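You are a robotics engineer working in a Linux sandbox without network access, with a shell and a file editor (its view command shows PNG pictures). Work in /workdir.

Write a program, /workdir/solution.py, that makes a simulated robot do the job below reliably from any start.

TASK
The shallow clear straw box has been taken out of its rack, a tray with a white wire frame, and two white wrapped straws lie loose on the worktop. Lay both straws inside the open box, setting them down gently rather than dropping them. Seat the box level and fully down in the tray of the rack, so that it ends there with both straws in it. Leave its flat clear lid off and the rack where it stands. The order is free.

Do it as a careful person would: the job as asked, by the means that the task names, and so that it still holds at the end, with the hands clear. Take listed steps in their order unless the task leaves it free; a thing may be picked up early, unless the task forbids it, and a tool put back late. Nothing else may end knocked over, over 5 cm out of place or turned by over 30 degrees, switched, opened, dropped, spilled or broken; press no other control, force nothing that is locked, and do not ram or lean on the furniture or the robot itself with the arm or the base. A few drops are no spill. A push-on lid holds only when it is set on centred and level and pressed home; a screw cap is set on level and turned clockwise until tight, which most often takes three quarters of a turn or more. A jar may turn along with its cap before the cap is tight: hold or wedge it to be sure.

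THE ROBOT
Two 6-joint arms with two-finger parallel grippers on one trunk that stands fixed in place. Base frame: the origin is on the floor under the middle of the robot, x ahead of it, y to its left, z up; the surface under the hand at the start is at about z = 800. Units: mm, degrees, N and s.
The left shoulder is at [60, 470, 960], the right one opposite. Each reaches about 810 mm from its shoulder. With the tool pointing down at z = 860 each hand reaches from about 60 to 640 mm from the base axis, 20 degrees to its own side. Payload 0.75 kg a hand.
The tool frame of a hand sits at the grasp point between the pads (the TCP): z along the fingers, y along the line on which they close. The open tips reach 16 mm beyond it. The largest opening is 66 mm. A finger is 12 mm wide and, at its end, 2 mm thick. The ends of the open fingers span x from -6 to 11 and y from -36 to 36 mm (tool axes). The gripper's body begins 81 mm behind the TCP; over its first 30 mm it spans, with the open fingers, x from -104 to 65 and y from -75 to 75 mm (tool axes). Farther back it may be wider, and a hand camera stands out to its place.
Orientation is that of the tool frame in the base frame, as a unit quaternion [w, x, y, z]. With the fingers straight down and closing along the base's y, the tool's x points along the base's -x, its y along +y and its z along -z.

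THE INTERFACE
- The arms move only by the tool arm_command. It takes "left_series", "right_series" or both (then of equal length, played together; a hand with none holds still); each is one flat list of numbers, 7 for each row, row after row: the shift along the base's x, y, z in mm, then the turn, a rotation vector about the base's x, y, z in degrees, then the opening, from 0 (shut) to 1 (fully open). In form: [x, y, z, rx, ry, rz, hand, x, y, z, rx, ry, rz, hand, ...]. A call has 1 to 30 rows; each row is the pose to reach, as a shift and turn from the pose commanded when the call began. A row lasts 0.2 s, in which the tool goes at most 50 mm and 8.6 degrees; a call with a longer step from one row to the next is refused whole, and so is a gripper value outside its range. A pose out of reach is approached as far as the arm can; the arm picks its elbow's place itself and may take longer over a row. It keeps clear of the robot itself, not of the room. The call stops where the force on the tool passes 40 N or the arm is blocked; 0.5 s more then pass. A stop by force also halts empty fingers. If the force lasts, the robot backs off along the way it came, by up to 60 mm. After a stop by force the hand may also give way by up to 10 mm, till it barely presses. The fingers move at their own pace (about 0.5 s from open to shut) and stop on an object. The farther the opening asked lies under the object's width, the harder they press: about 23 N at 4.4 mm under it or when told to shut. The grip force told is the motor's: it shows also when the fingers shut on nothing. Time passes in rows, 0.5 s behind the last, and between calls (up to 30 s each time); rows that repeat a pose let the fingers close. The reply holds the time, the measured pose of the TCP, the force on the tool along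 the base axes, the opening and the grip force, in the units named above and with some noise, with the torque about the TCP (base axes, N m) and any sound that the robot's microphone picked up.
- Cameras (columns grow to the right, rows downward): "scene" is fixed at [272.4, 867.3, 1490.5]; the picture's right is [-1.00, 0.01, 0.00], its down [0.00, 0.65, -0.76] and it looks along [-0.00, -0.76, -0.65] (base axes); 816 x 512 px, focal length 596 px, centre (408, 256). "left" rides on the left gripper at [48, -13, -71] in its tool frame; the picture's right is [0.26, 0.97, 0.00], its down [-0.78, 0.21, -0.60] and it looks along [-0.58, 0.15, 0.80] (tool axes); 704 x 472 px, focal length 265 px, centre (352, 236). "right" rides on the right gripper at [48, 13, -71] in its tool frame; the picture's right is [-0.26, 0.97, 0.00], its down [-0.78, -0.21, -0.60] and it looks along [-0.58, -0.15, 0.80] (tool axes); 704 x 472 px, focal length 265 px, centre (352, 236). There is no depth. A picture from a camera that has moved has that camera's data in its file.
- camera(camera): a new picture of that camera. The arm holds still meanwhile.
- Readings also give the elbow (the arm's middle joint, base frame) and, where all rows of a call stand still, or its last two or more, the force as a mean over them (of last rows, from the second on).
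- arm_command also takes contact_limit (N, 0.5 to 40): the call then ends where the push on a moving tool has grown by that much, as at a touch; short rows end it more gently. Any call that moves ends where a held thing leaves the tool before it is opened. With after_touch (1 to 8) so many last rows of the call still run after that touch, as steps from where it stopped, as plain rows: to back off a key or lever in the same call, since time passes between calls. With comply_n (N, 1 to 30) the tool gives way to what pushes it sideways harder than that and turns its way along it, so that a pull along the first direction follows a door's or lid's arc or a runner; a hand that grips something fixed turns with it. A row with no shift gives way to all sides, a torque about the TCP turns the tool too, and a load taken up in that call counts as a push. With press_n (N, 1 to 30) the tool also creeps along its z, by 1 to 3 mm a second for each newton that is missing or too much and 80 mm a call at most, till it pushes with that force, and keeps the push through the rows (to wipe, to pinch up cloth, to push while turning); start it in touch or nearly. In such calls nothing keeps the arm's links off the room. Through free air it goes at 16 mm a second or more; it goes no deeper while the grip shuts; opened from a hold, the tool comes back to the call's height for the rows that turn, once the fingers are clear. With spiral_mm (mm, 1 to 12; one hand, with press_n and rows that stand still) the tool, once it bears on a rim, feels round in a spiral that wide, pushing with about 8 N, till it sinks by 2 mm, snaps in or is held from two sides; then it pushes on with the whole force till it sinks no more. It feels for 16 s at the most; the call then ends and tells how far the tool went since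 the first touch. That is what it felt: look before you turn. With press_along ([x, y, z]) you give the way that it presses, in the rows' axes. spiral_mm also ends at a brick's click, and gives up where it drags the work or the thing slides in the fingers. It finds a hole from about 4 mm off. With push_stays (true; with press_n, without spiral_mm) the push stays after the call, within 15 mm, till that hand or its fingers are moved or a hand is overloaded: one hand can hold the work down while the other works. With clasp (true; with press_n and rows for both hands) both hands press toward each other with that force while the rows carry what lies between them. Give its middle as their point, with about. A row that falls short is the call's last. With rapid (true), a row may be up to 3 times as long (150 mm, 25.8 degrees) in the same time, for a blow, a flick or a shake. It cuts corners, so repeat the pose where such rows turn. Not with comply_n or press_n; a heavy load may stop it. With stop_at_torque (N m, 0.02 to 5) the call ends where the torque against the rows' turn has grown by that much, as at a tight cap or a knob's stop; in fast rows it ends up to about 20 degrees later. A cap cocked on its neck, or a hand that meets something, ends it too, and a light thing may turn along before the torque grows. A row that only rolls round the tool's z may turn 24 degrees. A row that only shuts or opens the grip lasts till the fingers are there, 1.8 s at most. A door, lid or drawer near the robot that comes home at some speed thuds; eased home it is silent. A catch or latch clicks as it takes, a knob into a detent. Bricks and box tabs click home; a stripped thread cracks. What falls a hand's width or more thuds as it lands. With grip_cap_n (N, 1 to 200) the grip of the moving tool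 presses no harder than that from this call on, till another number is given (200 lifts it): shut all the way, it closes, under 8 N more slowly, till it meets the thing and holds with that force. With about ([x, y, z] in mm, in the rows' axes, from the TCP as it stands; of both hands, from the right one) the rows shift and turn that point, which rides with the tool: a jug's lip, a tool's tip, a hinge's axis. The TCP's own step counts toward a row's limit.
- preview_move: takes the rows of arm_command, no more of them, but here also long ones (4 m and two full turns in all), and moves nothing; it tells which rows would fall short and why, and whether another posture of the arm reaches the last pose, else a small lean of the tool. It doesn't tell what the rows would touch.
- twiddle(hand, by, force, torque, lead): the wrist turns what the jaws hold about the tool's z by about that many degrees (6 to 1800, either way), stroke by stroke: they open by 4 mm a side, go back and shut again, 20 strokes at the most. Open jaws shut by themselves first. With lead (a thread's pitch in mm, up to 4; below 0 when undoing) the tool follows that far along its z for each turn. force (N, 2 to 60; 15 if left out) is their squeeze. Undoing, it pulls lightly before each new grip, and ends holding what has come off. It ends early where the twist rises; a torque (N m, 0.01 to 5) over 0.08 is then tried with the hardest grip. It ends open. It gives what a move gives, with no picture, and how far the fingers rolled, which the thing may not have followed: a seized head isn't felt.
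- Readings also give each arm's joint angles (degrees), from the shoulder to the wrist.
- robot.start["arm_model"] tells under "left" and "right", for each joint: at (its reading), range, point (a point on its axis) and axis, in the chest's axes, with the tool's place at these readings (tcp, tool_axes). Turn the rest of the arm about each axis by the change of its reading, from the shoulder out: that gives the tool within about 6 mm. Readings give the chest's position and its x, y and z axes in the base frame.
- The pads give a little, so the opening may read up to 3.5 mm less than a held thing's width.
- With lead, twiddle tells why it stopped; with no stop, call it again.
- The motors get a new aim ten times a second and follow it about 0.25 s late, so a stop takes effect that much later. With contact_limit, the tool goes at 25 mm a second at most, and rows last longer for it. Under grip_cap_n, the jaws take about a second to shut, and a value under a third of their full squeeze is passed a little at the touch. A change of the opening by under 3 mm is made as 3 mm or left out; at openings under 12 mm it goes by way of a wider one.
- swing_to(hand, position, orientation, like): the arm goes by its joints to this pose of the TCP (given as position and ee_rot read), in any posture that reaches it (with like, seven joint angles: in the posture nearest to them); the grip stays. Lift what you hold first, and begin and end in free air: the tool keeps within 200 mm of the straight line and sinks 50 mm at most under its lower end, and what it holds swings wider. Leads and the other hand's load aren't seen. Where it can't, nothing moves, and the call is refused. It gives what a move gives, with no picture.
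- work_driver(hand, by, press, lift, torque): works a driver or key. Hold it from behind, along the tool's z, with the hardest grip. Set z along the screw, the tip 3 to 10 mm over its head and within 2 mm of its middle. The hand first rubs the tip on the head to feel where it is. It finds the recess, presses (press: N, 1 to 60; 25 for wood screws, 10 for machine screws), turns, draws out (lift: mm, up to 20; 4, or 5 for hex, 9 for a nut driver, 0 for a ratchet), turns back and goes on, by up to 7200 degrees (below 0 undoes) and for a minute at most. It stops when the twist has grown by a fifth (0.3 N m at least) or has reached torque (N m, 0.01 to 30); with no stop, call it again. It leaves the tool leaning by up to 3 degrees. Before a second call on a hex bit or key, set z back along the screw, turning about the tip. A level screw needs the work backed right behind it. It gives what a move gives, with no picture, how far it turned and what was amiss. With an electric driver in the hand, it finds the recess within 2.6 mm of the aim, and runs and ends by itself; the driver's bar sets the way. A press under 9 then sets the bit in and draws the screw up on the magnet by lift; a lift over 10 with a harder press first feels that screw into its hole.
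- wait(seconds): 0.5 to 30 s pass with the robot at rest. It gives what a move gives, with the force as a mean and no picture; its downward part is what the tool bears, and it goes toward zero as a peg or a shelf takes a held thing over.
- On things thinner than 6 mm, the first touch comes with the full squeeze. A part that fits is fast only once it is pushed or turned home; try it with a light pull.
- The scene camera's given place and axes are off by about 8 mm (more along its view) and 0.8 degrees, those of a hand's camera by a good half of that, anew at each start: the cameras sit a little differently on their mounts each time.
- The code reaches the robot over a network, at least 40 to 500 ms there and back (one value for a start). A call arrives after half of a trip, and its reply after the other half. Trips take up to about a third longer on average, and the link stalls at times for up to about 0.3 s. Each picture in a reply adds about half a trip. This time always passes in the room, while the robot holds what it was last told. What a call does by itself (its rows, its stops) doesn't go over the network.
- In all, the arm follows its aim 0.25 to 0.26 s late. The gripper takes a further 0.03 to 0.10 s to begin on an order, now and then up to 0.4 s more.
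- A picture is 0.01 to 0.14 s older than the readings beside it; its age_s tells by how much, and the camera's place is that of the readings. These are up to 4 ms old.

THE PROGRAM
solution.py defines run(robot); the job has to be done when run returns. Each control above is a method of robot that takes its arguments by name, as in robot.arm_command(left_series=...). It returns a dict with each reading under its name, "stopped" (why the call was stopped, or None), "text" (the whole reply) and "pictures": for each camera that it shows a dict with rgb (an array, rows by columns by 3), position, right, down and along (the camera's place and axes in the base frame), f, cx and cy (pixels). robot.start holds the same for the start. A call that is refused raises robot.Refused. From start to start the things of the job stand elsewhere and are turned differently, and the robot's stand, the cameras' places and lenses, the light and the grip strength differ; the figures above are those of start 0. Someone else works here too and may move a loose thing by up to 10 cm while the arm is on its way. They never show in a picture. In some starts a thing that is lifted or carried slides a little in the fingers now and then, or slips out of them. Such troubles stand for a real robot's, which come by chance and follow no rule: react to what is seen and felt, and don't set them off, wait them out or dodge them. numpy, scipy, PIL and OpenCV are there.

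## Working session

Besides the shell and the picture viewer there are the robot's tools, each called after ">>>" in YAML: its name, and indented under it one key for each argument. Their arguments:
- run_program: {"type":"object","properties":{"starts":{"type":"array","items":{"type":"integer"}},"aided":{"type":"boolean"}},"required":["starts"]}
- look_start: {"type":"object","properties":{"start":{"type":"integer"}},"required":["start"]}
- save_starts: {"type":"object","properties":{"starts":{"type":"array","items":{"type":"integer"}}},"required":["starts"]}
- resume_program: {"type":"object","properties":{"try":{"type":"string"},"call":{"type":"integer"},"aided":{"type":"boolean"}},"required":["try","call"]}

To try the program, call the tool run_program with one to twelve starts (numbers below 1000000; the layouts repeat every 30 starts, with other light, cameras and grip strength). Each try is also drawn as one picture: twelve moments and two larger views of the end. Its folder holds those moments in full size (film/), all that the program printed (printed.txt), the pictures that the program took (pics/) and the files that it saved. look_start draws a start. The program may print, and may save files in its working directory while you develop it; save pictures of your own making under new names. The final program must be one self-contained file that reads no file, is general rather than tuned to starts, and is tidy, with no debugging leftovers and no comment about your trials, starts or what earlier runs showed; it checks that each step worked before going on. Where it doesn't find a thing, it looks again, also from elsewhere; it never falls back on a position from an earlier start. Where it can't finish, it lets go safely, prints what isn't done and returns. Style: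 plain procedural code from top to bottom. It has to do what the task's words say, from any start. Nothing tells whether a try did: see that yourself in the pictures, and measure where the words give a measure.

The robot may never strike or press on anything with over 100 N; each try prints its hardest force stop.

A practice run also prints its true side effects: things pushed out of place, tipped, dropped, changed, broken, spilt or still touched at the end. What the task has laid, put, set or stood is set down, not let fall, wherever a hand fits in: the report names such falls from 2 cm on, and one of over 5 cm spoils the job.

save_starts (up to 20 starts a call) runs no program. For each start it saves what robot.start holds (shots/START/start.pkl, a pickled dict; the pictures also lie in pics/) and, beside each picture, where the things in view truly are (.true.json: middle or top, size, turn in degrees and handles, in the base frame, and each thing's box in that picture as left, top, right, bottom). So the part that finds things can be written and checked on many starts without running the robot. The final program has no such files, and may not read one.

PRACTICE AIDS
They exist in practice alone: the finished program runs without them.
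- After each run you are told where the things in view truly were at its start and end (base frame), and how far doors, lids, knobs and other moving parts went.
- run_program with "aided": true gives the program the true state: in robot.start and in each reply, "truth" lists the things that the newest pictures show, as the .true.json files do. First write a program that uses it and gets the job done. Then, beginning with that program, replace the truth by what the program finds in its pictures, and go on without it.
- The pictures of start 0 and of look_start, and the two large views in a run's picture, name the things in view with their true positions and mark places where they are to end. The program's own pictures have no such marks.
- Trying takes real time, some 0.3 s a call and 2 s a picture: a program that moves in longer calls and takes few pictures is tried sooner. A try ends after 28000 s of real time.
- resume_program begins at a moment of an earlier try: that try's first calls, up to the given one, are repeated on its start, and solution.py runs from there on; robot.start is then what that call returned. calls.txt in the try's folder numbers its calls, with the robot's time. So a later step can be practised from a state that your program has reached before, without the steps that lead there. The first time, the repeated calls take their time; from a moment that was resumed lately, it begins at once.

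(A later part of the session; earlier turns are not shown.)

```bash
cd /workdir && cut -c1-190 runs/024_start0/trace.txt | grep -v "^   jaws" | awk 'NR<=400' | tail -n +1 | grep -n "" | sed -n '95,260p'
```

```text
95:     second sl- [465.1 153.3 804.2 -17.5  -0.    0.5]  t89/1.0 86 86 86 86 86 85 ERR [ 1.1  1.3  0.2 -0.5  0. ]
96:#67 move l [ 230.  400. 1090.  -55.  -15.    0.] err [-0.2  3.9  5.7  0.2 -1.7  1.2]  F [3.0, -2.6, 2.4] op 65.6 0.1 t 163.8
97:   route r least 0.73 1.0s
98:#68 move r [ 230. -400. 1090.   55.  -15.    0.] err [270.3 190.3   4.1  -3.1  11.6   5.6]  F [0.0, -0.8, -0.7] op 66.0 0.0 t 165.8
99:#71 LOOK 10 ['scene', 'left', 'right'] hunt ['rack', 'box', 'first straw', 'second straw'] 7.6s
100:     rack   slr [ 443.4  -73.   800.4 -100.2    0.1   -0.1]  t385/1.0 368 368 368 231 221 135 369 369 369 ERR [ 0.4  2.   0.4 -0.2  0. ]
101:     box    slr [451.6 152.2 799.6   2.2   0.4   0.1]  t165/1.0 149 149 149 147 147 147 ERR [ 1.7  1.2 -0.4 -0.8  0. ]
102:     first  sl- [436.8 152.  803.9 162.2   0.   -0.4] box t91/0.9 78 78 45 61 78 70 ERR [ 1.7  1.  -0.1  0.2  0. ]
103:     second sl- [465.  153.2 804.  -17.2  -0.    0.7] box t98/0.9 85 84 84 84 83 80 ERR [ 1.   1.2  0.  -0.2  0. ]
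104:   route l least -0.85 0.7s
105:   route r least 0.32 0.6s
106:CHOOSE box ('14.5', 'right', array([-30.6, -87.7,  32.7, 180. ,  30. ,   0. ]), array([442.9, -75.9, 804.4,  79.8,  -0.1,   0.1])) 1.3s
107:CHOOSE box ('6.5', 'left', array([-58.7,  -3. ,  35. , -90. ,  -0. ,   0. ]), array([295.4, 143.6, 800. ,  -3. ,   0. ,   0. ])) 1.1s
108:#72 move l [ 405.   149.3 1006.3  -52.8    4.9    0. ] err [-6.8 -3.5 -6.  -0.2  0.8  0.6]  F [-13.8, 13.7, -8.3] op 65.6 0.0 t 181.4
109:#74 LOOK 11 ['left', 'scene'] hunt ['box'] 1.5s
110:     rack   sl- [ 443.3  -73.7  800.3 -100.3   -0.1   -0.1]  t130/0.5 ERR [ 0.4  1.3  0.3 -0.3  0. ]
111:     box    sl- [451.5 152.3 799.6   2.3   0.4   0.1]  t199/1.0 187 186 187 188 188 188 ERR [ 1.7  1.2 -0.4 -0.7  0. ]
112:     first  sl- [436.5 152.2 804.  162.2   0.1  -0.5] box t94/1.0 ERR [ 1.5  1.1 -0.   0.2  0. ]
113:     second sl- [464.8 153.6 804.3 -17.2  -0.    0.7] box t100/1.0 ERR [ 0.8  1.6  0.3 -0.2  0. ]
114:#75 move l [393.2 146.8 873.  -87.7   0.1  -0.4] err [-1.1 -2.5 -1.  -0.  -0.2 -0.4]  F [0.5, -1.4, 0.3] op 65.6 0.0 t 186.4
115:#77 LOOK 12 ['left', 'scene'] hunt ['box'] 1.5s
116:     rack   sl- [ 443.3  -73.4  800.3 -100.3   -0.1   -0.2]  t138/0.5 ERR [ 0.3  1.6  0.3 -0.3  0. ]
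117:     box    sl- [451.5 152.1 799.6   2.3   0.4   0.1]  t131/0.7 113 113 16 113 63 32 ERR [ 1.6  1.  -0.4 -0.7  0. ]
118:     first  sl- [436.6 152.  804.  162.3   0.   -0.5] box t73/1.0 ERR [ 1.5  0.9 -0.   0.3  0. ]
119:     second sl- [465.  153.3 804.1 -17.1   0.    0.6] box t60/0.7 ERR [ 0.9  1.3  0.1 -0.1  0. ]
120:#78 fingers l 28 -> 27.6 0.2 [392.2 144.8 871.6 -87.7  -0.   -0.6]
121:#79 move l [393.2 146.6 857.8 -87.7   0.1  -0.4] err [ 1.4  3.  -0.5  0.  -0.1 -0. ]  F [-3.8, 3.3, -1.7] op 27.6 0.1 t 192.1
122:#80 move l [393.2 146.6 857.8 -87.7   0.1  -0.4] err [ 0.3 -0.1  1.   0.1  0.1 -0.2]  F [-9.7, 10.1, -1.3] op 27.6 0.0 t 194.0
123:#81 move l [393.2 146.6 835.  -87.7   0.1  -0.4] err [ 0.6 -1.1 -0.  -0.3 -0.2  0. ]  F [-0.3, 0.4, -1.3] op 27.6 0.1 t 196.3
124:#82 fingers l 0 -> 2.4 23.3 [393.8 145.5 835.  -88.   -0.1  -0.4]
125:#83 move l [393.8 145.5 855.  -88.   -0.1  -0.4] err [-1.9  1.7 -4.8 -0.1  0.5 -0.5]  F [-5.3, 5.4, -3.8] op 2.4 22.8 t 200.7
126:#84 move l [236.9 142.2 854.9 -93.1  -0.3  -0. ] err [ 0.5 -4.   3.4  0.2 -0.8  0.4]  F [3.8, -5.5, -3.3] op 2.4 23.4 t 204.9
127:#85 move l [236.9 142.2 854.9 -93.1  -0.3  -0. ] err [-0.9  2.3  0.1 -0.3  0.3 -0.3]  F [0.4, 0.7, -0.6] op 2.4 22.9 t 206.8
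128:   route r least 0.31 0.9s
129:#86 move r [ 397.5  -82.7 1052.6   91.6  -31.7    0. ] err [ 114.  -133.4   27.7  -40.1   29.9    4.9]  F [-3.8, -0.9, -10.7] op 66.0 0.0 t 208.6
130:#89 LOOK 13 ['left', 'right', 'scene'] hunt ['rack'] 2.8s
131:     rack   s-r [ 443.4  -73.5  800.3 -100.2   -0.1   -0.2]  t277/1.0 262 262 262 263 263 263 ERR [ 0.4  1.5  0.3 -0.2  0. ]
132:     box    s-r [294.4 145.  820.1  -3.5   0.5   0.1] left t101/0.6 ERR [ 1.6  1.9  1.1 -0.5  0. ]
133:     first  slr [279.9 146.5 824.4 156.5  -0.1  -0.4] box t55/0.6 ERR [1.9 2.4 1.4 0.5 0. ]
134:     second s-r [308.2 144.9 824.5 -22.9   0.2   0.6] box t67/0.7 ERR [1.2 1.9 1.5 0.1 0. ]
135:#90 move l [237.  142.2 855.5 -92.9  -0.2   0.3] err [ 0.4  0.4  1.3  0.1 -0.1  0.1]  F [-3.0, 2.7, -2.9] op 2.4 22.9 t 214.3
136:#91 move l [237.  142.2 845.5 -92.9  -0.2   0.3] err [ 0.9 -2.1  1.4 -0.3 -0.6  0.2]  F [-2.9, 4.9, -2.1] op 2.4 23.5 t 216.4
137:#92 move l [237.  142.2 845.5 -92.9  -0.2   0.3] err [-0.   1.3  0.1  0.4  0.4 -0.1]  F [-2.4, 2.7, 0.7] op 2.4 23.1 t 218.4
138:#93 move l [237.  142.2 834.5 -92.9  -0.2   0.3] err [ 0.9 -0.7  2.3 -0.1 -0.4  0.4] touch F [1.7, 0.0, 5.4] op 2.4 23.2 t 220.7
139:#94 move l [237.  142.2 832.1 -92.9  -0.2   0.3] err [ 1.4 -1.9  4.5  0.1 -0.7  0.6] touch F [1.3, 1.8, 4.5] op 2.4 22.6 t 222.8
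140:#96 fingers l 16 -> 16.0 0.1 [238.8 139.4 836.8 -93.   -1.2   1. ]
141:#97 move l [238.8 139.4 880.  -93.   -1.2   1. ] err [-0.   0.4 -2.6 -0.1  0.   0. ]  F [0.7, -1.0, -1.9] op 16.0 0.1 t 227.7
142:#98 move l [ 314.4  147.7 1004.9 -139.5    7.2    0. ] err [-0.6 -1.8  2.2  0.3  0.1 -0.4]  F [-1.0, 3.1, -1.7] op 16.0 0.1 t 231.1
143:#99 fingers l 66.0 -> 66.0 0.1 [ 314.2  146.1 1007.2 -139.2    7.4   -0.4]
144:#101 LOOK 14 ['left', 'scene'] hunt ['box'] 2.1s
145:     rack   sl- [ 443.3  -73.5  800.3 -100.3   -0.1   -0.2]  t213/0.9 ERR [ 0.3  1.5  0.3 -0.3  0. ]
146:     box    sl- [297.  140.5 800.2  -2.8   0.3   0. ]  t238/0.9 237 237 236 237 236 234 ERR [1.1 1.4 0.2 0.2 0. ]
147:     first  sl- [282.  141.6 804.6 156.9   0.   -0.4] box t95/1.0 ERR [ 1.   1.6  0.6 -0.1  0. ]
148:     second sl- [310.6 140.5 804.8 -22.3  -0.    0.6] box t101/1.0 ERR [ 1.5  1.5  0.8 -0.3  0. ]
149:#102 move l [ 230.  400. 1090.  -55.  -15.    0.] err [ 2.1  3.2  2.2  0.2 -0.8  0.9]  F [4.4, -2.4, 2.3] op 66.0 0.0 t 239.8
150:#103 move r [ 230. -400. 1090.   55.  -15.    0.] err [281.6 180.   -5.3  -3.6  13.2   4.4]  F [0.5, -0.2, -5.3] op 66.0 0.0 t 241.6
151:#106 LOOK 15 ['scene', 'left', 'right'] hunt ['rack', 'box', 'first straw', 'second straw'] 8.6s
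152:     rack   slr [ 443.3  -73.6  800.3 -100.1   -0.    -0.2]  t345/1.0 328 328 328 210 210 122 328 328 328 ERR [ 0.3  1.4  0.3 -0.1  0. ]
153:     box    slr [296.7 140.9 800.6  -2.9   0.5  -0. ]  t184/0.6 170 170 159 169 162 71 23 28 36 ERR [0.8 1.9 0.6 0.1 0. ]
154:     first  slr [282.  142.2 805.  156.8  -0.1  -0.3] box t63/0.6 25 13 50 14 31 32 25 ERR [ 1.   2.2  1.  -0.2  0. ]
155:     second slr [310.3 140.9 805.1 -22.3   0.1   0.5] box t77/0.5 29 44 36 34 27 30 36 ERR [ 1.3  1.8  1.1 -0.3  0. ]
156:   route r least 0.32 0.9s
157:CHOOSE box ('5.3', 'right', array([-58.7,  24.6,  35.7,  90. , -30. ,   0. ]), array([442.8, -76.6, 804.3,  79.9,   0. ,   0.2])) 1.0s
158:   route r least 0.67 0.9s
159:#108 move r [282.8  34.7 984.8  52.9 -16.4   0. ] err [ 260.9 -190.7   85.7   18.7  -24.8   25.9]  F [-18.5, -5.7, -5.5] op 66.0 0.1 t 257.5
160:#110 LOOK 16 ['right', 'scene'] hunt ['box'] 2.0s
161:     rack   s-r [ 443.7  -73.5  800.2 -100.1   -0.    -0.2]  t286/1.0 ERR [ 0.8  1.5  0.2 -0.1  0. ]
162:     box    s-r [296.8 140.5 800.5  -2.9   0.4  -0.1]  t150/0.6 137 136 128 136 128 75 ERR [0.9 1.5 0.5 0.1 0. ]
163:     first  s-r [282.1 141.9 805.  156.8  -0.   -0.3] box t56/0.6 ERR [ 1.1  1.9  1.  -0.2  0. ]
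164:     second s-r [310.4 140.4 805.  -22.3   0.    0.5] box t56/0.5 ERR [ 1.4  1.4  1.  -0.3  0. ]
165:#112 move r [239.6 168.1 874.6  86.9 -29.9   0.4] err [ -29.9 -370.5  420.9  181.2  -19.6 -117.8]  F [0.3, -0.3, 4.5] op 66.0 0.0 t 267.8
166:#114 LOOK 17 ['right', 'scene'] hunt ['box'] 1.0s
167:     rack   s-- [ 443.7  -73.5  800.2 -100.1   -0.    -0.2]  t184/1.0 ERR [ 0.7  1.5  0.2 -0.1  0. ]
168:     box    s-- [296.9 140.5 800.5  -2.9   0.4  -0.1]  t73/0.5 61 60 54 ERR [1.  1.5 0.5 0.1 0. ]
169:     first  s-- [282.  141.7 805.  156.8  -0.   -0.3] box t23/0.4 ERR [ 1.   1.7  1.  -0.2  0. ]
170:     second s-- [310.4 140.4 805.  -22.3   0.1   0.5] box t33/0.5 ERR [ 1.4  1.3  1.  -0.3  0. ]
171:   route r least -0.20 0.9s
172:#118 move r [239.7 168.  874.6  86.9 -29.9   0.4] err [ -66.3 -338.5  410.8  204.2   -4.3 -141.8]  F [3.3, 0.2, 4.3] op 66.0 0.0 t 275.6
173:#120 LOOK 18 ['right', 'scene'] hunt ['box'] 1.0s
174:     rack   s-- [ 443.7  -73.5  800.2 -100.1   -0.    -0.2]  t188/1.0 ERR [ 0.7  1.5  0.2 -0.1  0. ]
175:     box    s-- [296.9 140.5 800.5  -2.9   0.4  -0.1]  t73/0.5 60 59 54 ERR [1.  1.5 0.5 0.1 0. ]
176:     first  s-- [281.9 141.7 805.  156.8  -0.   -0.3] box t23/0.4 ERR [ 0.9  1.7  1.  -0.2  0. ]
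177:     second s-- [310.4 140.3 805.  -22.3   0.1   0.5] box t33/0.5 ERR [ 1.4  1.3  1.  -0.3  0. ]
178:   route r least -0.63 0.9s
179:#124 move r [239.7 168.  874.6  86.9 -29.9   0.4] err [-116.2 -470.1  242.4  145.1  -45.  -153.9]  F [8.8, -2.6, 5.8] op 66.0 0.1 t 289.1
180:#126 LOOK 19 ['right', 'scene'] hunt ['box'] 1.3s
181:     rack   s-- [ 443.8  -73.5  800.2 -100.1   -0.    -0.2]  t184/1.0 ERR [ 0.8  1.5  0.2 -0.1  0. ]
182:     box    s-- [296.9 140.5 800.5  -2.9   0.4  -0.1]  t76/0.5 67 67 61 ERR [1.1 1.5 0.5 0.1 0. ]
183:     first  s-- [281.9 141.6 805.  156.8  -0.1  -0.3] box t23/0.4 ERR [ 0.9  1.6  1.  -0.2  0. ]
184:     second s-- [310.4 140.2 805.  -22.3   0.1   0.5] box t33/0.5 ERR [ 1.4  1.2  1.  -0.3  0. ]
185:   route r least -0.92 0.7s
186:#130 move r [ 230. -400. 1090.   55.  -15.    0.] err [ -52.3  -33.  -105.2 -101.4  -74.5  164.7]  F [2.7, -0.4, 0.2] op 66.0 0.1 t 303.7
187:#133 LOOK 20 ['scene', 'left', 'right'] hunt ['rack', 'box', 'first straw', 'second straw'] 7.5s
188:     rack   slr [ 443.2  -73.8  800.4 -100.1   -0.1   -0.2]  t284/1.0 266 266 266 270 149 104 -4 -43 -8 ERR [ 0.2  1.2  0.4 -0.1  0. ]
189:     box    slr [296.4 140.  800.3  -2.9   0.6  -0.2]  t230/0.9 223 218 89 223 180 113 218 219 143 ERR [0.6 1.  0.3 0.1 0. ]
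190:     first  slr [281.7 141.1 804.7 157.   -0.2  -0.2] box t62/0.9 23 52 53 47 47 47 ERR [ 0.7  1.1  0.7 -0.   0. ]
191:     second slr [309.9 139.5 804.7 -22.2   0.1   0.3] box t83/0.9 41 38 67 62 62 68 ERR [ 0.9  0.5  0.7 -0.2  0. ]
192:   route r least 0.32 0.7s
193:CHOOSE box ('5.6', 'right', array([-58.7,  24.6,  35.7,  90. , -30. ,   0. ]), array([442.7, -76.8, 804.4,  79.9,   0.1,   0.2])) 0.7s
194:   route r least -1.67 0.7s
195:   route r least 0.37 0.7s
196:#141 move r [222.2  75.1 985.3  67.7 -15.    0. ] err [  303.6 -1030.7   -87.4  -143.6   -20.6    83.6]  F [1.5, -6.1, 3.6] op 66.0 0.0 t 335.4
197:#143 LOOK 21 ['right', 'scene'] hunt ['box'] 1.1s
198:     rack   s-- [ 443.2  -73.7  800.4 -100.1   -0.1   -0.2]  t180/1.0 ERR [ 0.2  1.3  0.4 -0.1  0. ]
199:     box    s-- [296.4 139.9 800.2  -2.9   0.5  -0.2]  t79/0.6 65 65 59 ERR [0.6 1.  0.2 0.1 0. ]
200:     first  s-- [281.6 141.1 804.7 156.9  -0.1  -0.2] box t23/0.4 ERR [ 0.6  1.1  0.7 -0.1  0. ]
201:     second s-- [309.9 139.5 804.7 -22.3   0.1   0.3] box t33/0.5 ERR [ 0.9  0.4  0.7 -0.3  0. ]
202:   route r least -1.01 0.8s
203:   ! move Setback('the right arm was stopped: stopped in row 15 (right hand): the force on the tool passed its limit at 48 N (the readings are from after the stop); the commanded pose is now
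204:#150 move r [ 230. -400. 1090.   55.  -15.    0.] err [ 170.  -582.7  -62.4  -90.4  -33.8   41.1]  F [-1.3, 6.4, 3.3] op 66.0 0.1 t 353.3
205:#153 LOOK 22 ['scene', 'left', 'right'] hunt ['rack', 'box', 'first straw', 'second straw'] 6.0s
206:     rack   sl- [ 443.2  -73.7  800.4 -100.1   -0.1   -0.2]  t276/1.0 260 260 260 260 71 44 ERR [ 0.2  1.3  0.4 -0.1  0. ]
207:     box    sl- [296.4 139.8 800.2  -2.9   0.6  -0.2]  t159/0.6 144 137 66 144 140 64 ERR [0.6 0.9 0.2 0.1 0. ]
208:     first  sl- [281.6 141.  804.6 157.   -0.2  -0.2] box t39/0.4 29 30 27 13 ERR [ 0.6  1.   0.6 -0.   0. ]
209:     second sl- [309.9 139.3 804.7 -22.2   0.2   0.3] box t56/0.5 53 48 34 43 40 30 ERR [ 0.9  0.3  0.7 -0.2  0. ]
210:   route r least 0.32 0.7s
211:CHOOSE box ('6.4', 'right', array([-58.7,  24.6,  35.7,  90. , -30. ,   0. ]), array([442.7, -76.6, 804.4,  79.9,   0.1,   0.2])) 0.7s
212:#156 move r [303.4  51.3 987.1  73.1 -13.3   0. ] err [  -48.9 -1023.1    22.7   -82.6   -30.7    27.7]  F [0.5, 2.4, -1.1] op 66.0 0.1 t 365.6
213:#158 LOOK 23 ['right', 'scene'] hunt ['box'] 1.1s
214:     rack   s-- [ 443.2  -73.7  800.4 -100.1   -0.1   -0.2]  t183/1.0 ERR [ 0.2  1.3  0.4 -0.1  0. ]
215:     box    s-- [296.5 139.8 800.2  -2.9   0.6  -0.2]  t83/0.6 65 60 53 ERR [0.7 0.9 0.2 0.1 0. ]
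216:     first  s-- [281.6 141.  804.6 156.9  -0.2  -0.2] box t23/0.4 ERR [ 0.6  1.   0.6 -0.1  0. ]
217:     second s-- [309.9 139.4 804.6 -22.3   0.2   0.3] box t33/0.5 ERR [ 0.9  0.3  0.6 -0.3  0. ]
218:#161 move r [239.4 167.4 874.4  86.8 -29.8   0.7] err [ -17.5 -817.6  163.4  -93.6  -29.6   71.6]  F [2.1, -8.8, -3.9] op 66.0 0.2 t 373.2
219:#163 LOOK 24 ['right', 'scene'] hunt ['box'] 1.2s
220:     rack   s-r [ 442.9  -73.6  800.3 -100.2   -0.    -0.2]  t299/1.0 ERR [-0.1  1.4  0.3 -0.2  0. ]
221:     box    s-- [296.3 139.9 800.2  -2.9   0.6  -0.1]  t84/0.6 66 60 53 ERR [0.5 0.9 0.2 0.1 0. ]
222:     first  s-- [281.4 141.  804.6 156.9  -0.2  -0.2] box t23/0.4 ERR [ 0.4  1.   0.6 -0.1  0. ]
223:     second s-- [309.8 139.4 804.7 -22.3   0.2   0.4] box t33/0.5 ERR [ 0.8  0.4  0.7 -0.3  0. ]
224:   route r least 0.21 0.8s
225:#167 move r [239.3 167.5 874.4  86.8 -29.9   0.7] err [ -36.3 -706.    39.2 -117.3  -18.4  119.5]  F [1.9, -7.0, -7.0] op 66.0 0.0 t 382.7
226:#169 LOOK 25 ['right', 'scene'] hunt ['box'] 1.5s
227:     rack   s-r [ 442.7  -73.7  800.2 -100.2   -0.    -0.2]  t267/1.0 ERR [-0.3  1.3  0.2 -0.2  0. ]
228:     box    s-- [296.2 139.9 800.2  -2.9   0.6  -0.1]  t83/0.6 20 3 34 66 60 52 ERR [0.4 0.9 0.2 0.1 0. ]
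229:     first  s-- [281.3 141.  804.6 156.9  -0.2  -0.2] box t23/0.4 ERR [ 0.3  1.   0.6 -0.1  0. ]
230:     second s-- [309.7 139.4 804.7 -22.4   0.2   0.4] box t33/0.5 ERR [ 0.7  0.4  0.7 -0.4  0. ]
231:   route r least -0.25 0.8s
232:#172 move r [239.2 167.5 874.4  86.7 -29.9   0.7] err [  -9.8 -722.   112.  -129.   -18.3  122.2]  F [2.7, -5.0, -7.4] op 66.0 0.1 t 389.3
233:#174 LOOK 26 ['right', 'scene'] hunt ['box'] 1.3s
234:     rack   s-r [ 442.6  -73.7  800.2 -100.2    0.    -0.2]  t221/1.0 ERR [-0.3  1.3  0.2 -0.2  0. ]
235:     box    s-- [296.2 139.9 800.2  -2.9   0.5  -0.1]  t84/0.6 66 65 60 ERR [0.4 0.9 0.2 0.1 0. ]
236:     first  s-- [281.3 141.  804.6 156.8  -0.2  -0.3] box t23/0.4 ERR [ 0.3  1.   0.6 -0.2  0. ]
237:     second s-- [309.6 139.5 804.6 -22.4   0.2   0.4] box t33/0.5 ERR [ 0.6  0.4  0.6 -0.4  0. ]
238:   route r least -0.17 0.8s
239:#177 move r [ 230. -400. 1090.   55.  -15.    0.] err [  15.7  199.2 -152.   -53.   -15.5   93.7]  F [4.8, 4.1, -7.7] op 66.0 0.0 t 400.5
240:#180 LOOK 27 ['scene', 'left', 'right'] hunt ['rack', 'box', 'first straw', 'second straw'] 7.8s
241:     rack   slr [ 443.2  -74.3  800.3 -100.1    0.    -0.2]  t302/1.0 291 291 291 291 74 65 ERR [ 0.2  0.7  0.3 -0.1  0. ]
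242:     box    slr [296.2 139.4 800.   -3.    0.7  -0.1]  t232/0.9 219 218 214 219 217 118 199 199 215 ERR [0.4 0.5 0.  0.  0. ]
243:     first  slr [281.  140.7 804.5 156.5  -0.3  -0.2] box t72/0.8 29 31 10 8 54 53 53 ERR [-0.   0.7  0.5 -0.5  0. ]
244:     second slr [309.4 139.2 804.6 -22.6   0.3   0.3] box t94/0.9 32 68 68 72 63 73 72 72 ERR [ 0.4  0.2  0.6 -0.6  0. ]
245:   route r least 0.32 0.8s
246:CHOOSE box ('5.1', 'right', array([-58.7,  24.6,  35.7,  90. , -30. ,   0. ]), array([442.7, -77.2, 804.3,  79.9,  -0. ,   0.2])) 0.8s
247:   route r least 0.53 0.8s
248:#182 move r [268.8  49.9 993.4  34.7  -9.8   0. ] err [ -15.8 -249.2  -41.7  285.   -22.   115.9]  F [2.6, 6.8, -3.3] op 66.0 0.1 t 414.7
249:#184 LOOK 28 ['right', 'scene'] hunt ['box'] 1.5s
250:     rack   s-r [ 443.   -74.1  800.3 -100.1   -0.    -0.2]  t259/1.0 ERR [ 0.   0.9  0.3 -0.1  0. ]
251:     box    s-- [296.3 139.4 800.   -2.9   0.6  -0.1]  t79/0.6 7 30 -1 66 65 60 ERR [0.5 0.4 0.  0.1 0. ]
252:     first  s-- [281.1 140.6 804.5 156.5  -0.3  -0.3] box t23/0.4 ERR [ 0.1  0.6  0.5 -0.5  0. ]
253:     second s-- [309.6 139.1 804.6 -22.6   0.3   0.3] box t33/0.5 ERR [ 0.6  0.1  0.6 -0.6  0. ]
254:   route r least -3.35 0.6s
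255:   route r least -3.42 0.6s
256:   route r least -3.40 0.6s
257:   route r least -3.46 0.6s
258:   route r least -3.44 0.7s
259:   route r least -3.39 0.7s
260:   route r least -3.30 0.7s
```

```bash
cd /workdir && cat dev/lk.py dev/rp.py dev/fg.py dev/sub.py
```

```text
import sys,time,pickle,glob,copy; sys.path.insert(0,'/workdir/dev')
from sheet import sheet
exec(''.join(open('/workdir/src/'+f+'.py').read() for f in ('a_head','b_vision','c_plan','d_move','e_job')))
np.set_printoptions(suppress=True,linewidth=220,precision=1)
def rundir(r):
    a,_,b=str(r).partition('s'); return sorted(glob.glob('/workdir/runs/%03d_start%s'%(int(a),b or '*')))[0]
def looks(r): return pickle.load(open(rundir(r)+'/looks.pkl','rb'))
def pics(L): return {c:{**p,'rgb':cv2.imdecode(p['rgb'],1)[...,::-1].copy()} for c,p in L['pics'].items()}
def state(L,when='before'):
    s=SimpleNamespace(**copy.deepcopy(L[when]));P=pics(L)
    s.robot=SimpleNamespace(camera=lambda camera:{'pictures':P});return s
COL={'rack':(0,200,255),'box':(0,255,0),'first straw':(255,0,0),'second straw':(255,0,255),'left':(255,255,0),'right':(255,255,0)}
def drawfit(im,s,v,n,x,col,txt='',k=1,o=(0,0)):
    e=outline(inv(camera_frame(s,v.camera,x))@place(s,n,x),EDGES[kind(n)])[0];e=e[e[...,2].min(1)>15];uv=(pixels(v,e)+.5-o)*k-.5
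    for a,b in uv:
        if max(np.abs(a).max(),np.abs(b).max())>1e4: continue
        a,b=a+(b-a)*.3,a+(b-a)*.7;cv2.line(im,(a*16).astype(int),(b*16).astype(int),col,1,cv2.LINE_AA,4)
    if len(uv) and txt:cv2.putText(im,txt,uv[0,0].astype(int),0,.45,col,1,cv2.LINE_AA)
def shot(L,c,s=None,draw=True,focus=None):
    s=s or state(L,'after');p=pics(L)[c];v=make_view(s,c,p);im=p['rgb'];k,o=1,(0,0)
    if focus:
        m=pixels(v,carry(inv(camera_frame(s,c,s.x))@place(s,focus),np.array([[0,0,15.]])))[0];k=3 if c=='scene' else 2
        w,h=704//k,472//k;o=np.clip(m-[w/2,h/2],0,[im.shape[1]-w,im.shape[0]-h]).astype(int)
        im=cv2.resize(im[o[1]:o[1]+h,o[0]:o[0]+w],None,fx=k,fy=k,interpolation=cv2.INTER_CUBIC)
    im=np.ascontiguousarray(im)
    if draw:
        for n in s.known: drawfit(im,s,v,n,s.x,COL[n],k=k,o=o)
    return im
if __name__=='__main__':
    A=sys.argv[1:];draw='-n' not in A;focus=next((a[2:] for a in A if a.startswith('-f')),None)
    focus={'1':STRAWS[0],'2':STRAWS[1]}.get(focus,focus);ims=[];lab=[]
    for a in A:
        if a[0]=='-': continue
        r,items=a.split(':');LL=looks(r)
        for it in items.split(','):
            i=int(it.rstrip('lrs'));L=LL[i]
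            for c in L['cameras']:
                if it[-1].isdigit() or c[0] in it: ims.append(shot(L,c,draw=draw,focus=focus));lab.append('%s %d %s'%(r,i,c))
    sheet(ims,2 if len(ims)<7 else 3,'/workdir/dev/v.png',lab,1 if len(ims)<7 else .75)
"""replay looks offline: rp.py RUN first last  (carries the belief's camera part over if -c)"""
import sys; sys.path.insert(0,'/workdir/dev')
import lk; from lk import *
import os; os.chdir('/tmp')
G=vars(lk); exec(open('/workdir/dev/hooks.py').read().replace("open('trace.txt','w')","sys.stdout"),G)
r=sys.argv[1];LL=looks(r)
for i in map(int,sys.argv[2:]):
    L=LL[i];s=state(L);P=pics(L)
    if not hasattr(s,'first_P'): s.first_P=LL[0]['before']['P']
    s.robot=G['_Robot'](SimpleNamespace(start=None,Refused=None,camera=lambda camera:{'pictures':P,'truth':L['truth']}))
    G['look'](s,L['cameras'],L['hunt']);print('   left',s.x[AT['left']],'\n   right',s.x[AT['right']])
import sys; sys.path.insert(0,'/workdir/dev')
from lk import *
ims=[];lab=[]
for r in sys.argv[1:]:
    LL=looks(r)
    for i,L in enumerate(LL[:4]):
        for c in L['cameras']:
            if c=='scene' or (c=='right' and i): continue
            s=state(L);p=pics(L)[c]
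            if s.reply[c+'_opening']<65: continue
            f=fit(s,make_view(s,c,p),c,s.x,s.P)
            a=state(L,'after')
            print(r,i,c,'score %.0f'%f.score,f.x[AT[c+' mount']].round(2),'after',a.x[AT[c+' mount']].round(2),'sd',np.sqrt(np.diag(a.P)[AT[c+' mount']]).round(2),'f %.0f'%p['f'],s.mount[c][:3,3])
            if i==2 and c=='left':
                im=np.ascontiguousarray(p['rgb']);o=(180,100);k=2
                im=cv2.resize(im[100:336,180:532],None,fx=2,fy=2,interpolation=cv2.INTER_CUBIC)
                im=(255*(im/255)**.6).astype(np.uint8)
                drawfit(im,a,make_view(a,c,p),c,a.x,(255,255,0),k=k,o=o);ims.append(im);lab.append(r)
sheet(ims,2,'/workdir/dev/v.png',lab,1)
A,B,C,D,E,H=['/workdir/'+f for f in ('src/a_head.py','src/b_vision.py','src/c_plan.py','src/d_move.py','src/e_job.py','dev/hooks.py')]
def sub(path, old, new, count=1):
    t=open(path).read()
    assert t.count(old)>=1,(path,old)
    open(path,'w').write(t.replace(old,new,count))
def between(path,a,b,new):
    t=open(path).read();i=t.index(a);j=t.index(b,i) if b else len(t)
    open(path,'w').write(t[:i]+new+t[j:])
```

```bash
cd /workdir && grep -n " r \|REALIGN\|!" runs/024_start0/trace.txt | cut -c1-200 | head -30; grep -n "" runs/024_start0/calls.txt | head -20 | cut -c1-250; for s in 19 22; do echo == $s; grep -n "move r\|REALIGN\|!\|CHOOSE" runs/024_start$s/trace.txt | cut -c1-180 | head -40; done
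```

```text
2:#2 move r [ 327.   -55.  1071.     0.1    0.1   -0.1] err [12.  18.9 -7.1 -0.   0.9 -1.3]  F [2.6, 5.1, -4.9] op 66.0 0.1 t 5.6
4:   ! move Setback('the right arm was stopped: stopped in row 25 (right hand): the arm was blocked; the commanded pose is now the measured one')
5:#5 move r [ 230. -400. 1090.   55.  -15.    0.] err [268.2 187.7   4.4  -2.5  11.3   4.7]  F [-8.4, -5.4, -6.0] op 66.0 0.0 t 17.3
53:#37 move r [ 230. -400. 1090.   55.  -15.    0.] err [269.9 189.8   3.8  -2.9  11.5   5.4]  F [-0.1, -0.3, -0.5] op 66.0 0.0 t 98.0
99:   route r least 0.73 1.0s
100:#68 move r [ 230. -400. 1090.   55.  -15.    0.] err [270.3 190.3   4.1  -3.1  11.6   5.6]  F [0.0, -0.8, -0.7] op 66.0 0.0 t 165.8
107:   route r least 0.32 0.6s
130:   route r least 0.31 0.9s
131:#86 move r [ 397.5  -82.7 1052.6   91.6  -31.7    0. ] err [ 114.  -133.4   27.7  -40.1   29.9    4.9]  F [-3.8, -0.9, -10.7] op 66.0 0.0 t 208.6
152:#103 move r [ 230. -400. 1090.   55.  -15.    0.] err [281.6 180.   -5.3  -3.6  13.2   4.4]  F [0.5, -0.2, -5.3] op 66.0 0.0 t 241.6
158:   route r least 0.32 0.9s
160:   route r least 0.67 0.9s
161:#108 move r [282.8  34.7 984.8  52.9 -16.4   0. ] err [ 260.9 -190.7   85.7   18.7  -24.8   25.9]  F [-18.5, -5.7, -5.5] op 66.0 0.1 t 257.5
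167:#112 move r [239.6 168.1 874.6  86.9 -29.9   0.4] err [ -29.9 -370.5  420.9  181.2  -19.6 -117.8]  F [0.3, -0.3, 4.5] op 66.0 0.0 t 267.8
173:   route r least -0.20 0.9s
174:#118 move r [239.7 168.  874.6  86.9 -29.9   0.4] err [ -66.3 -338.5  410.8  204.2   -4.3 -141.8]  F [3.3, 0.2, 4.3] op 66.0 0.0 t 275.6
180:   route r least -0.63 0.9s
181:#124 move r [239.7 168.  874.6  86.9 -29.9   0.4] err [-116.2 -470.1  242.4  145.1  -45.  -153.9]  F [8.8, -2.6, 5.8] op 66.0 0.1 t 289.1
187:   route r least -0.92 0.7s
188:#130 move r [ 230. -400. 1090.   55.  -15.    0.] err [ -52.3  -33.  -105.2 -101.4  -74.5  164.7]  F [2.7, -0.4, 0.2] op 66.0 0.1 t 303.7
194:   route r least 0.32 0.7s
196:   route r least -1.67 0.7s
197:   route r least 0.37 0.7s
198:#141 move r [222.2  75.1 985.3  67.7 -15.    0. ] err [  303.6 -1030.7   -87.4  -143.6   -20.6    83.6]  F [1.5, -6.1, 3.6] op 66.0 0.0 t 335.4
204:   route r least -1.01 0.8s
205:   ! move Setback('the right arm was stopped: stopped in row 15 (right hand): the force on the tool passed its limit at 48 N (the readings are from after the stop); the commanded pose is now the m
206:#150 move r [ 230. -400. 1090.   55.  -15.    0.] err [ 170.  -582.7  -62.4  -90.4  -33.8   41.1]  F [-1.3, 6.4, 3.3] op 66.0 0.1 t 353.3
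212:   route r least 0.32 0.7s
214:#156 move r [303.4  51.3 987.1  73.1 -13.3   0. ] err [  -48.9 -1023.1    22.7   -82.6   -30.7    27.7]  F [0.5, 2.4, -1.1] op 66.0 0.1 t 365.6
220:#161 move r [239.4 167.4 874.4  86.8 -29.8   0.7] err [ -17.5 -817.6  163.4  -93.6  -29.6   71.6]  F [2.1, -8.8, -3.9] op 66.0 0.2 t 373.2
1:1 2.6 s arm_command
2:2 5.6 s arm_command
3:3 9.3 s arm_command
4:4 15.9 s arm_command
5:5 17.3 s arm_command
6:6 17.5 s camera
7:7 17.8 s camera
8:8 18.2 s camera
9:9 43.4 s arm_command
10:10 43.6 s camera
11:11 44.0 s camera
12:12 47.5 s arm_command
13:13 47.7 s camera
14:14 48.0 s camera
15:15 50.3 s arm_command
16:16 52.5 s arm_command
17:17 54.5 s arm_command
18:18 56.9 s arm_command
19:19 58.2 s arm_command
20:20 59.5 s arm_command
== 19
2:#2 move r [ 319.1 -103.5 1069.8    0.1    0.5   -0.6] err [ 1.   1.5 -1.6 -0.   0.3 -0.2]  F [7.7, 10.6, 6.7] op 65.9 0.0 t 5.9
4:#4 move r [ 230. -400. 1090.   55.  -15.    0.] err [-0.4 -1.5  6.4 -0.2 -0.2  1.2]  F [5.6, 3.3, 5.2] op 65.9 0.0 t 14.6
10:CHOOSE first straw ('1.9', 'left', array([ 0. ,  3. , 15.7, 90. , -0. ,  0. ]), array([322.1,  18.4, 803.8, 107.7,   0.1,  -0.8])) 1.1s
57:CHOOSE second straw ('2.6', 'left', array([  0. ,  -3. ,  15.7, -90. ,  -0. ,   0. ]), array([321.1,  -7.8, 804. , 107.7,   0.2,  -0.8])) 1.1s
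105:CHOOSE box ('2.5', 'right', array([-58.7,   3. ,  35. ,  90. ,  -0. ,   0. ]), array([ 306.2, -217. ,  803.9,  -26.8,    0.7,   -0.2])) 1.0s
106:#71 move r [ 359.6  -48.  1004.9  177.6    0.8    0. ] err [-10.9   7.5  -2.1   0.6   0.3   2.3]  F [-4.5, -5.6, -2.7] op 65.9 0.1 t 189.4
112:#74 move r [316.3 -52.8 873.  176.9   0.7   0.1] err [-4.7 -9.4 -0.2  0.1 -0.2 -0. ]  F [2.6, 3.7, 1.3] op 65.9 0.1 t 196.1
119:#78 move r [317.  -53.  857.8 177.    0.7   0.1] err [ 0.2 -1.   2.2  0.2  0.1  0. ]  F [-0.4, -1.1, 0.2] op 27.9 0.1 t 202.4
120:#79 move r [317.  -53.  857.8 177.    0.7   0.1] err [-0.8  0.1 -0.3 -0.5 -0.   0. ]  F [-0.3, 1.1, 0.5] op 27.9 0.1 t 204.6
121:#80 move r [317.  -53.  835.  177.    0.7   0.1] err [ 1.1  1.1  0.5  0.2  0.1 -0.3]  F [4.9, 6.4, 1.4] op 27.9 0.0 t 207.0
123:#82 move r [318.  -52.  855.5 177.1   0.9  -0.1] err [-1.9 -3.1 -8.3 -0.  -0.5  1. ]  F [-2.7, -5.0, -5.6] op 2.1 33.0 t 211.7
125:#84 move r [ 256.6 -189.8  866.3   63.     0.3    0.3] err [ 0.3  3.3  7.9  0.4 -3.3  1.1]  F [5.9, 9.7, -3.1] op 2.1 32.7 t 222.0
126:#85 move r [ 256.6 -189.8  866.3   63.     0.3    0.3] err [-1.  -1.9  2.8  0.2 -0.2 -0.2]  F [-6.0, -9.0, -3.9] op 2.1 32.8 t 224.2
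127:#86 move r [ 256.6 -189.8  866.3   63.     0.3    0.3] err [ 0.  -0.1 -0.5 -0.5  0.2 -0.2]  F [-6.3, -7.6, -3.3] op 2.1 32.9 t 226.2
134:#91 move r [ 255.1 -190.5  876.6   64.1   -0.5   -2.3] err [ 1.6  0.3 -3.7 -0.2  0.3  0.3]  F [5.6, 7.4, -2.2] op 2.1 33.2 t 240.4
135:#92 move r [ 255.1 -190.5  876.6   64.1   -0.5   -2.3] err [ 0.4  0.5  0.7  0.2 -0.1 -0.2]  F [2.0, 1.1, -4.1] op 2.1 33.3 t 242.4
141:#96 move r [ 257.2 -188.4  878.5   62.4   -1.3   -2.4] err [-0.9 -1.  -0.6 -0.   0.1  0.1]  F [2.0, 2.5, -3.4] op 2.1 33.4 t 249.2
142:#97 move r [ 257.2 -188.4  862.5   62.4   -1.3   -2.4] err [-0.2  0.4  4.3 -0.3 -0.5  0.1]  F [-2.9, -5.9, -0.7] op 2.1 33.2 t 251.4
143:#98 move r [ 257.2 -188.4  862.5   62.4   -1.3   -2.4] err [-0.1  0.3 -0.4  0.5 -0.2  0.1]  F [-5.0, -5.6, -2.7] op 2.1 33.4 t 253.4
144:#99 move r [ 257.2 -188.4  851.5   62.4   -1.3   -2.4] err [ 0.5  1.3  2.6 -0.  -0.4  0. ] touch F [1.7, 3.7, 3.9] op 2.1 32.6 t 255.8
145:#100 move r [ 257.2 -188.4  848.9   62.4   -1.3   -2.4] err [ 0.8  0.9  2.1 -0.  -0.5 -0. ] touch F [0.1, 1.3, 4.5] op 2.1 33.1 t 258.1
147:#103 move r [ 258.3 -187.5  871.3   62.4   -1.8   -2.3] err [-0.2 -1.2 -3.6 -0.   0.5 -0.1]  F [3.7, 5.5, -3.0] op 16.2 0.0 t 263.0
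148:#104 move r [ 255.  -192.1 1011.1   15.6   -0.4    0. ] err [ 3.   1.7  0.5 -1.  -1.3 -0.5]  F [-0.9, -0.3, -3.2] op 16.2 0.1 t 268.0
156:#109 move r [ 230. -400. 1090.   55.  -15.    0.] err [ 3.3 -2.2  5.9 -0.3  0.1  1.3]  F [0.3, 2.2, -3.5] op 65.9 0.1 t 286.1
176:#121 move r [ 364.1 -220.7 1046.    53.2    4.9    0. ] err [-7.3  5.5 -1.6  0.3 -0.5 -0.7]  F [-8.0, -5.7, -7.1] op 65.9 0.0 t 323.3
182:#124 move r [ 230. -400. 1090.   55.  -15.    0.] err [ 3.2 -2.2  5.5  0.   0.1  0.4]  F [2.5, 2.6, 0.1] op 65.9 0.1 t 330.6
216:#144 move r [ 369.5 -231.1 1056.4   32.6    6.8    0. ] err [-7.3  5.8 -2.6 -0.1 -0.9 -0.9]  F [-0.3, 0.6, 0.3] op 65.9 0.0 t 389.2
222:#147 move r [ 230. -400. 1090.   55.  -15.    0.] err [ 1.4 -2.5  3.3 -0.3  0.4  0.5]  F [4.7, 2.8, 2.6] op 65.9 0.0 t 396.1
257:CHOOSE box ('2.3', 'right', array([-58.7,   3. ,  35. ,  90. ,  -0. ,   0. ]), array([ 266.8, -413.3,  804.4,   -9.6,    0.5,    0.2])) 0.8s
258:#167 move r [ 283.7 -244.9 1004.    63.4    1.5    0.6] err [-4.9 -0.9  0.4  0.3 -0.6  0.1]  F [-2.0, -4.6, -4.9] op 65.9 0.1 t 457.1
264:#170 move r [ 230. -400. 1090.   55.  -15.    0.] err [ 3.4 -2.8  1.  -0.4  0.8  0.4]  F [5.1, 2.6, 1.8] op 65.9 0.2 t 465.5
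271:CHOOSE box ('2.3', 'right', array([ 58.7,  -3. ,  35. , -90. ,  -0. ,   0. ]), array([ 266.6, -414.3,  804.2,  170.3,   -0.4,   -0.2])) 0.9s
272:#174 move r [ 286.1 -237.8 1004.    64.7    3.3    0. ] err [-5.8  1.8  3.   0.5 -1.  -0.4]  F [-3.7, -5.3, -3.4] op 65.9 0.1 t 478.8
278:#177 move r [ 260.  -185.8  873.4   62.8   -0.1    0.4] err [-3.3 -1.4  1.   0.7 -0.2  0.1]  F [1.5, 2.3, 2.4] op 65.9 0.0 t 484.7
285:#181 move r [ 260.  -185.9  858.1   62.9   -0.1    0.4] err [-0.3 -1.   1.   0.1 -0.2 -0.1]  F [-6.1, -7.3, 0.4] op 27.9 0.1 t 491.0
286:#182 move r [ 260.  -185.9  835.3   62.9   -0.1    0.4] err [-0.2 -0.5 -1.   0.1  0.   0.1]  F [-2.8, -4.3, -0.4] op 27.9 0.0 t 493.4
288:#184 move r [ 259.8 -186.5  854.5   63.     0.1    0.4] err [-0.9 -1.4 -5.2  0.   1.2  0.1]  F [5.3, 6.1, -3.7] op 2.1 32.9 t 498.1
290:#186 move r [ 209.4 -402.3  864.7   80.3    0.     0.4] err [ 3.9 -0.9  8.5  0.  -0.  -0.2]  F [1.7, 2.7, -4.9] op 2.1 32.7 t 506.8
291:#187 move r [ 209.4 -402.3  864.7   80.3    0.     0.4] err [ 0.9  0.3  1.9  0.3 -0.3 -0.4]  F [2.7, 2.6, 1.3] op 2.1 32.6 t 508.8
298:#192 move r [ 210.6 -403.8  868.8   80.2   -0.2   -0.1] err [-0.7 -1.1 -1.3 -0.3  0.2  0.2]  F [0.3, -0.2, 0.8] op 2.1 32.5 t 522.0
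== 22
2:#2 move r [ 311.1 -133.7 1069.4    0.1    0.5   -0.6] err [ 1.6  2.5 -1.7  0.1  0.2 -0.3]  F [9.1, 12.2, 6.9] op 65.9 0.0 t 5.4
4:#4 move r [ 230. -400. 1090.   55.  -15.    0.] err [-1.7 -0.2  4.4 -0.2 -0.4  1.1]  F [1.1, 2.8, -0.9] op 65.9 0.0 t 13.2
5:   REALIGN left [ 1.2  0.2 -0.3 -1.9 -0.1 -1.1 -5.9  4.1  0.4 -0.2 -0.3  0.2  0.  -0.  -0. ]
11:CHOOSE first straw ('2.7', 'left', array([ 0. , 25.4, 14.6, 90. , 30. , -0. ]), array([450.7,  61.3, 803.5,  97.2,  -0.7,  -0.4])) 1.1s
13:   REALIGN left [ 1.2 -0.1  0.2 -2.7 -0.5 -1.3  0.4  3.4  0.7 -0.1 -0.2  0.1  0.  -0.   0. ]
61:CHOOSE second straw ('4.1', 'left', array([ -0. , -13.8,  17.2, -90. , -15. ,   0. ]), array([448.7,  29.4, 803.7,  97.5,  -0.4,  -0.5])) 1.1s
115:CHOOSE box ('16.8', 'right', array([-58.7,  50.4,  35.7, -90. , -30. ,  -0. ]), array([ 316.3, -148.3,  804.7,   88.9,    0.2,   -0.5])) 4.6s
116:CHOOSE box ('4.9', 'left', array([ 58.7,  -3. ,  35. , -90. ,  -0. ,   0. ]), array([359.8,  63.9, 800. ,  47.6,   0. ,   0. ])) 1.0s
139:#90 move r [ 306.2  -69.4 1040.8   34.5  -16.4    0. ] err [-7.8  2.  -1.4  0.9 -0.8  0.1]  F [-4.6, -8.1, -5.1] op 65.9 0.0 t 217.4
160:#107 move r [ 230. -400. 1090.   55.  -15.    0.] err [ 2.3 -2.7  5.3 -0.7  0.1  0.8]  F [0.0, 2.7, -2.2] op 65.9 0.0 t 252.5
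172:CHOOSE box ('6.3', 'right', array([-58.7,   3. ,  35. ,  90. ,  -0. ,   0. ]), array([ 316.6, -148.2,  804.9,   88.8,    0.1,   -0.4])) 4.6s
173:#111 move r [ 315.1  -14.6 1009.6   70.6  -11.3    0. ] err [-8.7  4.2 -0.5  0.7 -0.2  0. ]  F [-8.7, -13.5, -7.3] op 65.9 0.1 t 272.1
179:#114 move r [318.5  22.4 871.4 137.2   0.1  -0.7] err [-0.5 -2.7 -6.8 -0.2  0.7  1.9]  F [-7.2, -11.9, -4.8] op 65.9 0.1 t 278.9
186:#118 move r [318.3  22.3 856.3 137.1  -0.   -0.6] err [ 0.3 -0.5  0.9  0.4  0.1 -0. ]  F [-4.4, -8.1, -4.2] op 28.0 0.0 t 284.1
187:#119 move r [318.3  22.3 833.5 137.1  -0.   -0.6] err [ 0.4  0.6  6.1 -0.2 -0.2 -0.5]  F [-9.3, -17.0, -1.6] op 28.0 0.1 t 286.2
188:#120 move r [318.3  22.3 833.5 137.1  -0.   -0.6] err [-0.9 -0.1 -2.8  0.1 -0.1  0. ]  F [7.5, 14.0, 0.9] op 28.0 0.0 t 288.0
189:#121 move r [318.3  22.3 833.5 137.1  -0.   -0.6] err [-0.7 -0.6 -2.7  0.   0.1  0.2]  F [8.1, 16.1, 0.1] op 28.0 0.0 t 289.8
191:#123 move r [317.5  21.7 850.8 137.2  -0.1  -0.5] err [ 0.4  0.4 -3.6 -0.2  0.3  0.5]  F [4.3, 7.4, -2.5] op 2.2 25.0 t 294.0
193:   ! move Setback('the right arm was stopped: stopped in row 9 (right hand): the held thing left the tool; the commanded pose is now the measured one')
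195:#126 move r [233.2  12.  880.  130.9  -0.6  -0.5] err [ 0.1 -0.2 -2.1 -0.   0.4  0.2]  F [1.0, 1.5, -1.8] op 16.0 0.0 t 300.5
196:#127 move r [ 230. -400. 1090.   55.  -15.    0.] err [-0.3  0.1 -6.8 -0.  -1.4 -0.5]  F [0.6, 1.7, -0.3] op 16.0 0.1 t 307.6
209:CHOOSE box ('7.0', 'right', array([-58.7,  28. ,  35. ,  90. ,  -0. ,   0. ]), array([ 316.4, -148.4,  805.2,   88.9,    0.1,   -0.3])) 4.5s
210:#132 move r [302.9  -7.6 999.8 131.6  -0.5  -0.7] err [-4.7  4.9  2.1 -0.6  1.2  0.7]  F [-9.2, -17.3, -8.4] op 65.7 0.0 t 330.1
216:#135 move r [239.4  30.8 871.6 131.8  -0.4  -0.8] err [-1.8 -5.4 -1.4  0.4 -0.2  0.3]  F [-3.1, -7.1, -4.3] op 65.7 0.0 t 336.0
223:#139 move r [239.4  30.9 856.5 131.7  -0.4  -0.8] err [ 1.1 -0.   0.4  0.  -0.2 -0.1]  F [-5.1, -12.4, -2.4] op 27.6 0.1 t 341.1
224:#140 move r [239.4  30.9 833.7 131.7  -0.4  -0.8] err [-1.   0.  -0.4  0.2  0.   0.2]  F [-3.7, -8.1, -0.7] op 27.6 0.2 t 343.3
226:#142 move r [238.4  31.  853.5 131.9  -0.4  -0.7] err [ 0.   0.2 -4.7  0.   0.5  0.4]  F [7.4, 17.5, -0.9] op 2.2 25.1 t 347.5
229:#144 move r [ 286.5 -206.8  866.1  179.     0.3    0.3] err [-4.8 -2.9  4.   0.3  2.6 -0.1]  F [-3.3, -2.1, -3.1] op 2.2 25.0 t 359.5
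230:#145 move r [ 286.5 -206.8  866.1  179.     0.3    0.3] err [ 1.3 -0.1  0.7 -0.  -0.1 -0.1]  F [-2.3, -3.7, -1.9] op 2.2 25.0 t 361.3
237:#150 move r [ 281.6 -211.1  867.2  180.7   -0.8   -0.1] err [ 0.5  0.6 -2.   0.1  0.   0.2]  F [1.2, 2.8, -5.5] op 2.2 24.9 t 373.9
243:#154 move r [ 284.  -211.1  867.6  181.1   -2.5    0.4] err [ 0.6 -0.8  3.2 -0.2  0.1 -0.2]  F [-2.8, -2.8, -2.5] op 2.2 25.2 t 378.0
244:#155 move r [ 284.  -211.1  867.6  181.1   -2.5    0.4] err [-0.3  0.3 -1.4 -0.   0.1  0.2]  F [-1.5, -4.4, -2.7] op 2.2 24.7 t 379.9
245:#156 move r [ 284.  -211.1  851.6  181.1   -2.5    0.4] err [-0.1 -0.2  0.3  0.1  0.2  0.1]  F [1.4, 1.5, -0.8] op 2.2 24.9 t 381.9
246:#157 move r [ 284.  -211.1  840.6  181.1   -2.5    0.4] err [-0.   1.2  0.6 -0.  -0.  -0.2] touch F [-5.2, -5.0, -1.4] op 2.2 25.3 t 384.1
248:#159 move r [ 284.  -209.9  868.4  181.1   -2.5    0.2] err [-0.3  0.7 -2.6 -0.3 -0.2  0. ]  F [2.2, 2.2, -2.7] op 16.2 0.0 t 387.5
249:#160 move r [ 371.4 -210.9 1006.8   75.    -0.1    0. ] err [-0.6 -1.3 -2.4  1.  -1.5  3.2]  F [-1.3, -1.8, -5.5] op 16.2 0.0 t 393.8
257:#165 move r [ 230. -400. 1090.   55.  -15.    0.] err [ 1.3 -1.1 -0.3  0.  -0.5 -0.5]  F [0.9, 3.1, -2.0] op 65.9 0.1 t 407.8
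277:#177 move r [ 340.6 -262.6 1018.5   30.2   -4.8    0. ] err [-2.6  2.9  1.6  0.4 -1.2  0.8]  F [-5.7, -3.5, -5.5] op 65.9 0.1 t 443.5
283:#180 move r [ 230. -400. 1090.   55.  -15.    0.] err [ 0.5 -4.7  0.2 -0.5  1.3  0.4]  F [0.8, 3.4, -3.5] op 65.9 0.2 t 450.1
317:CHOOSE first straw None 0.1s
```

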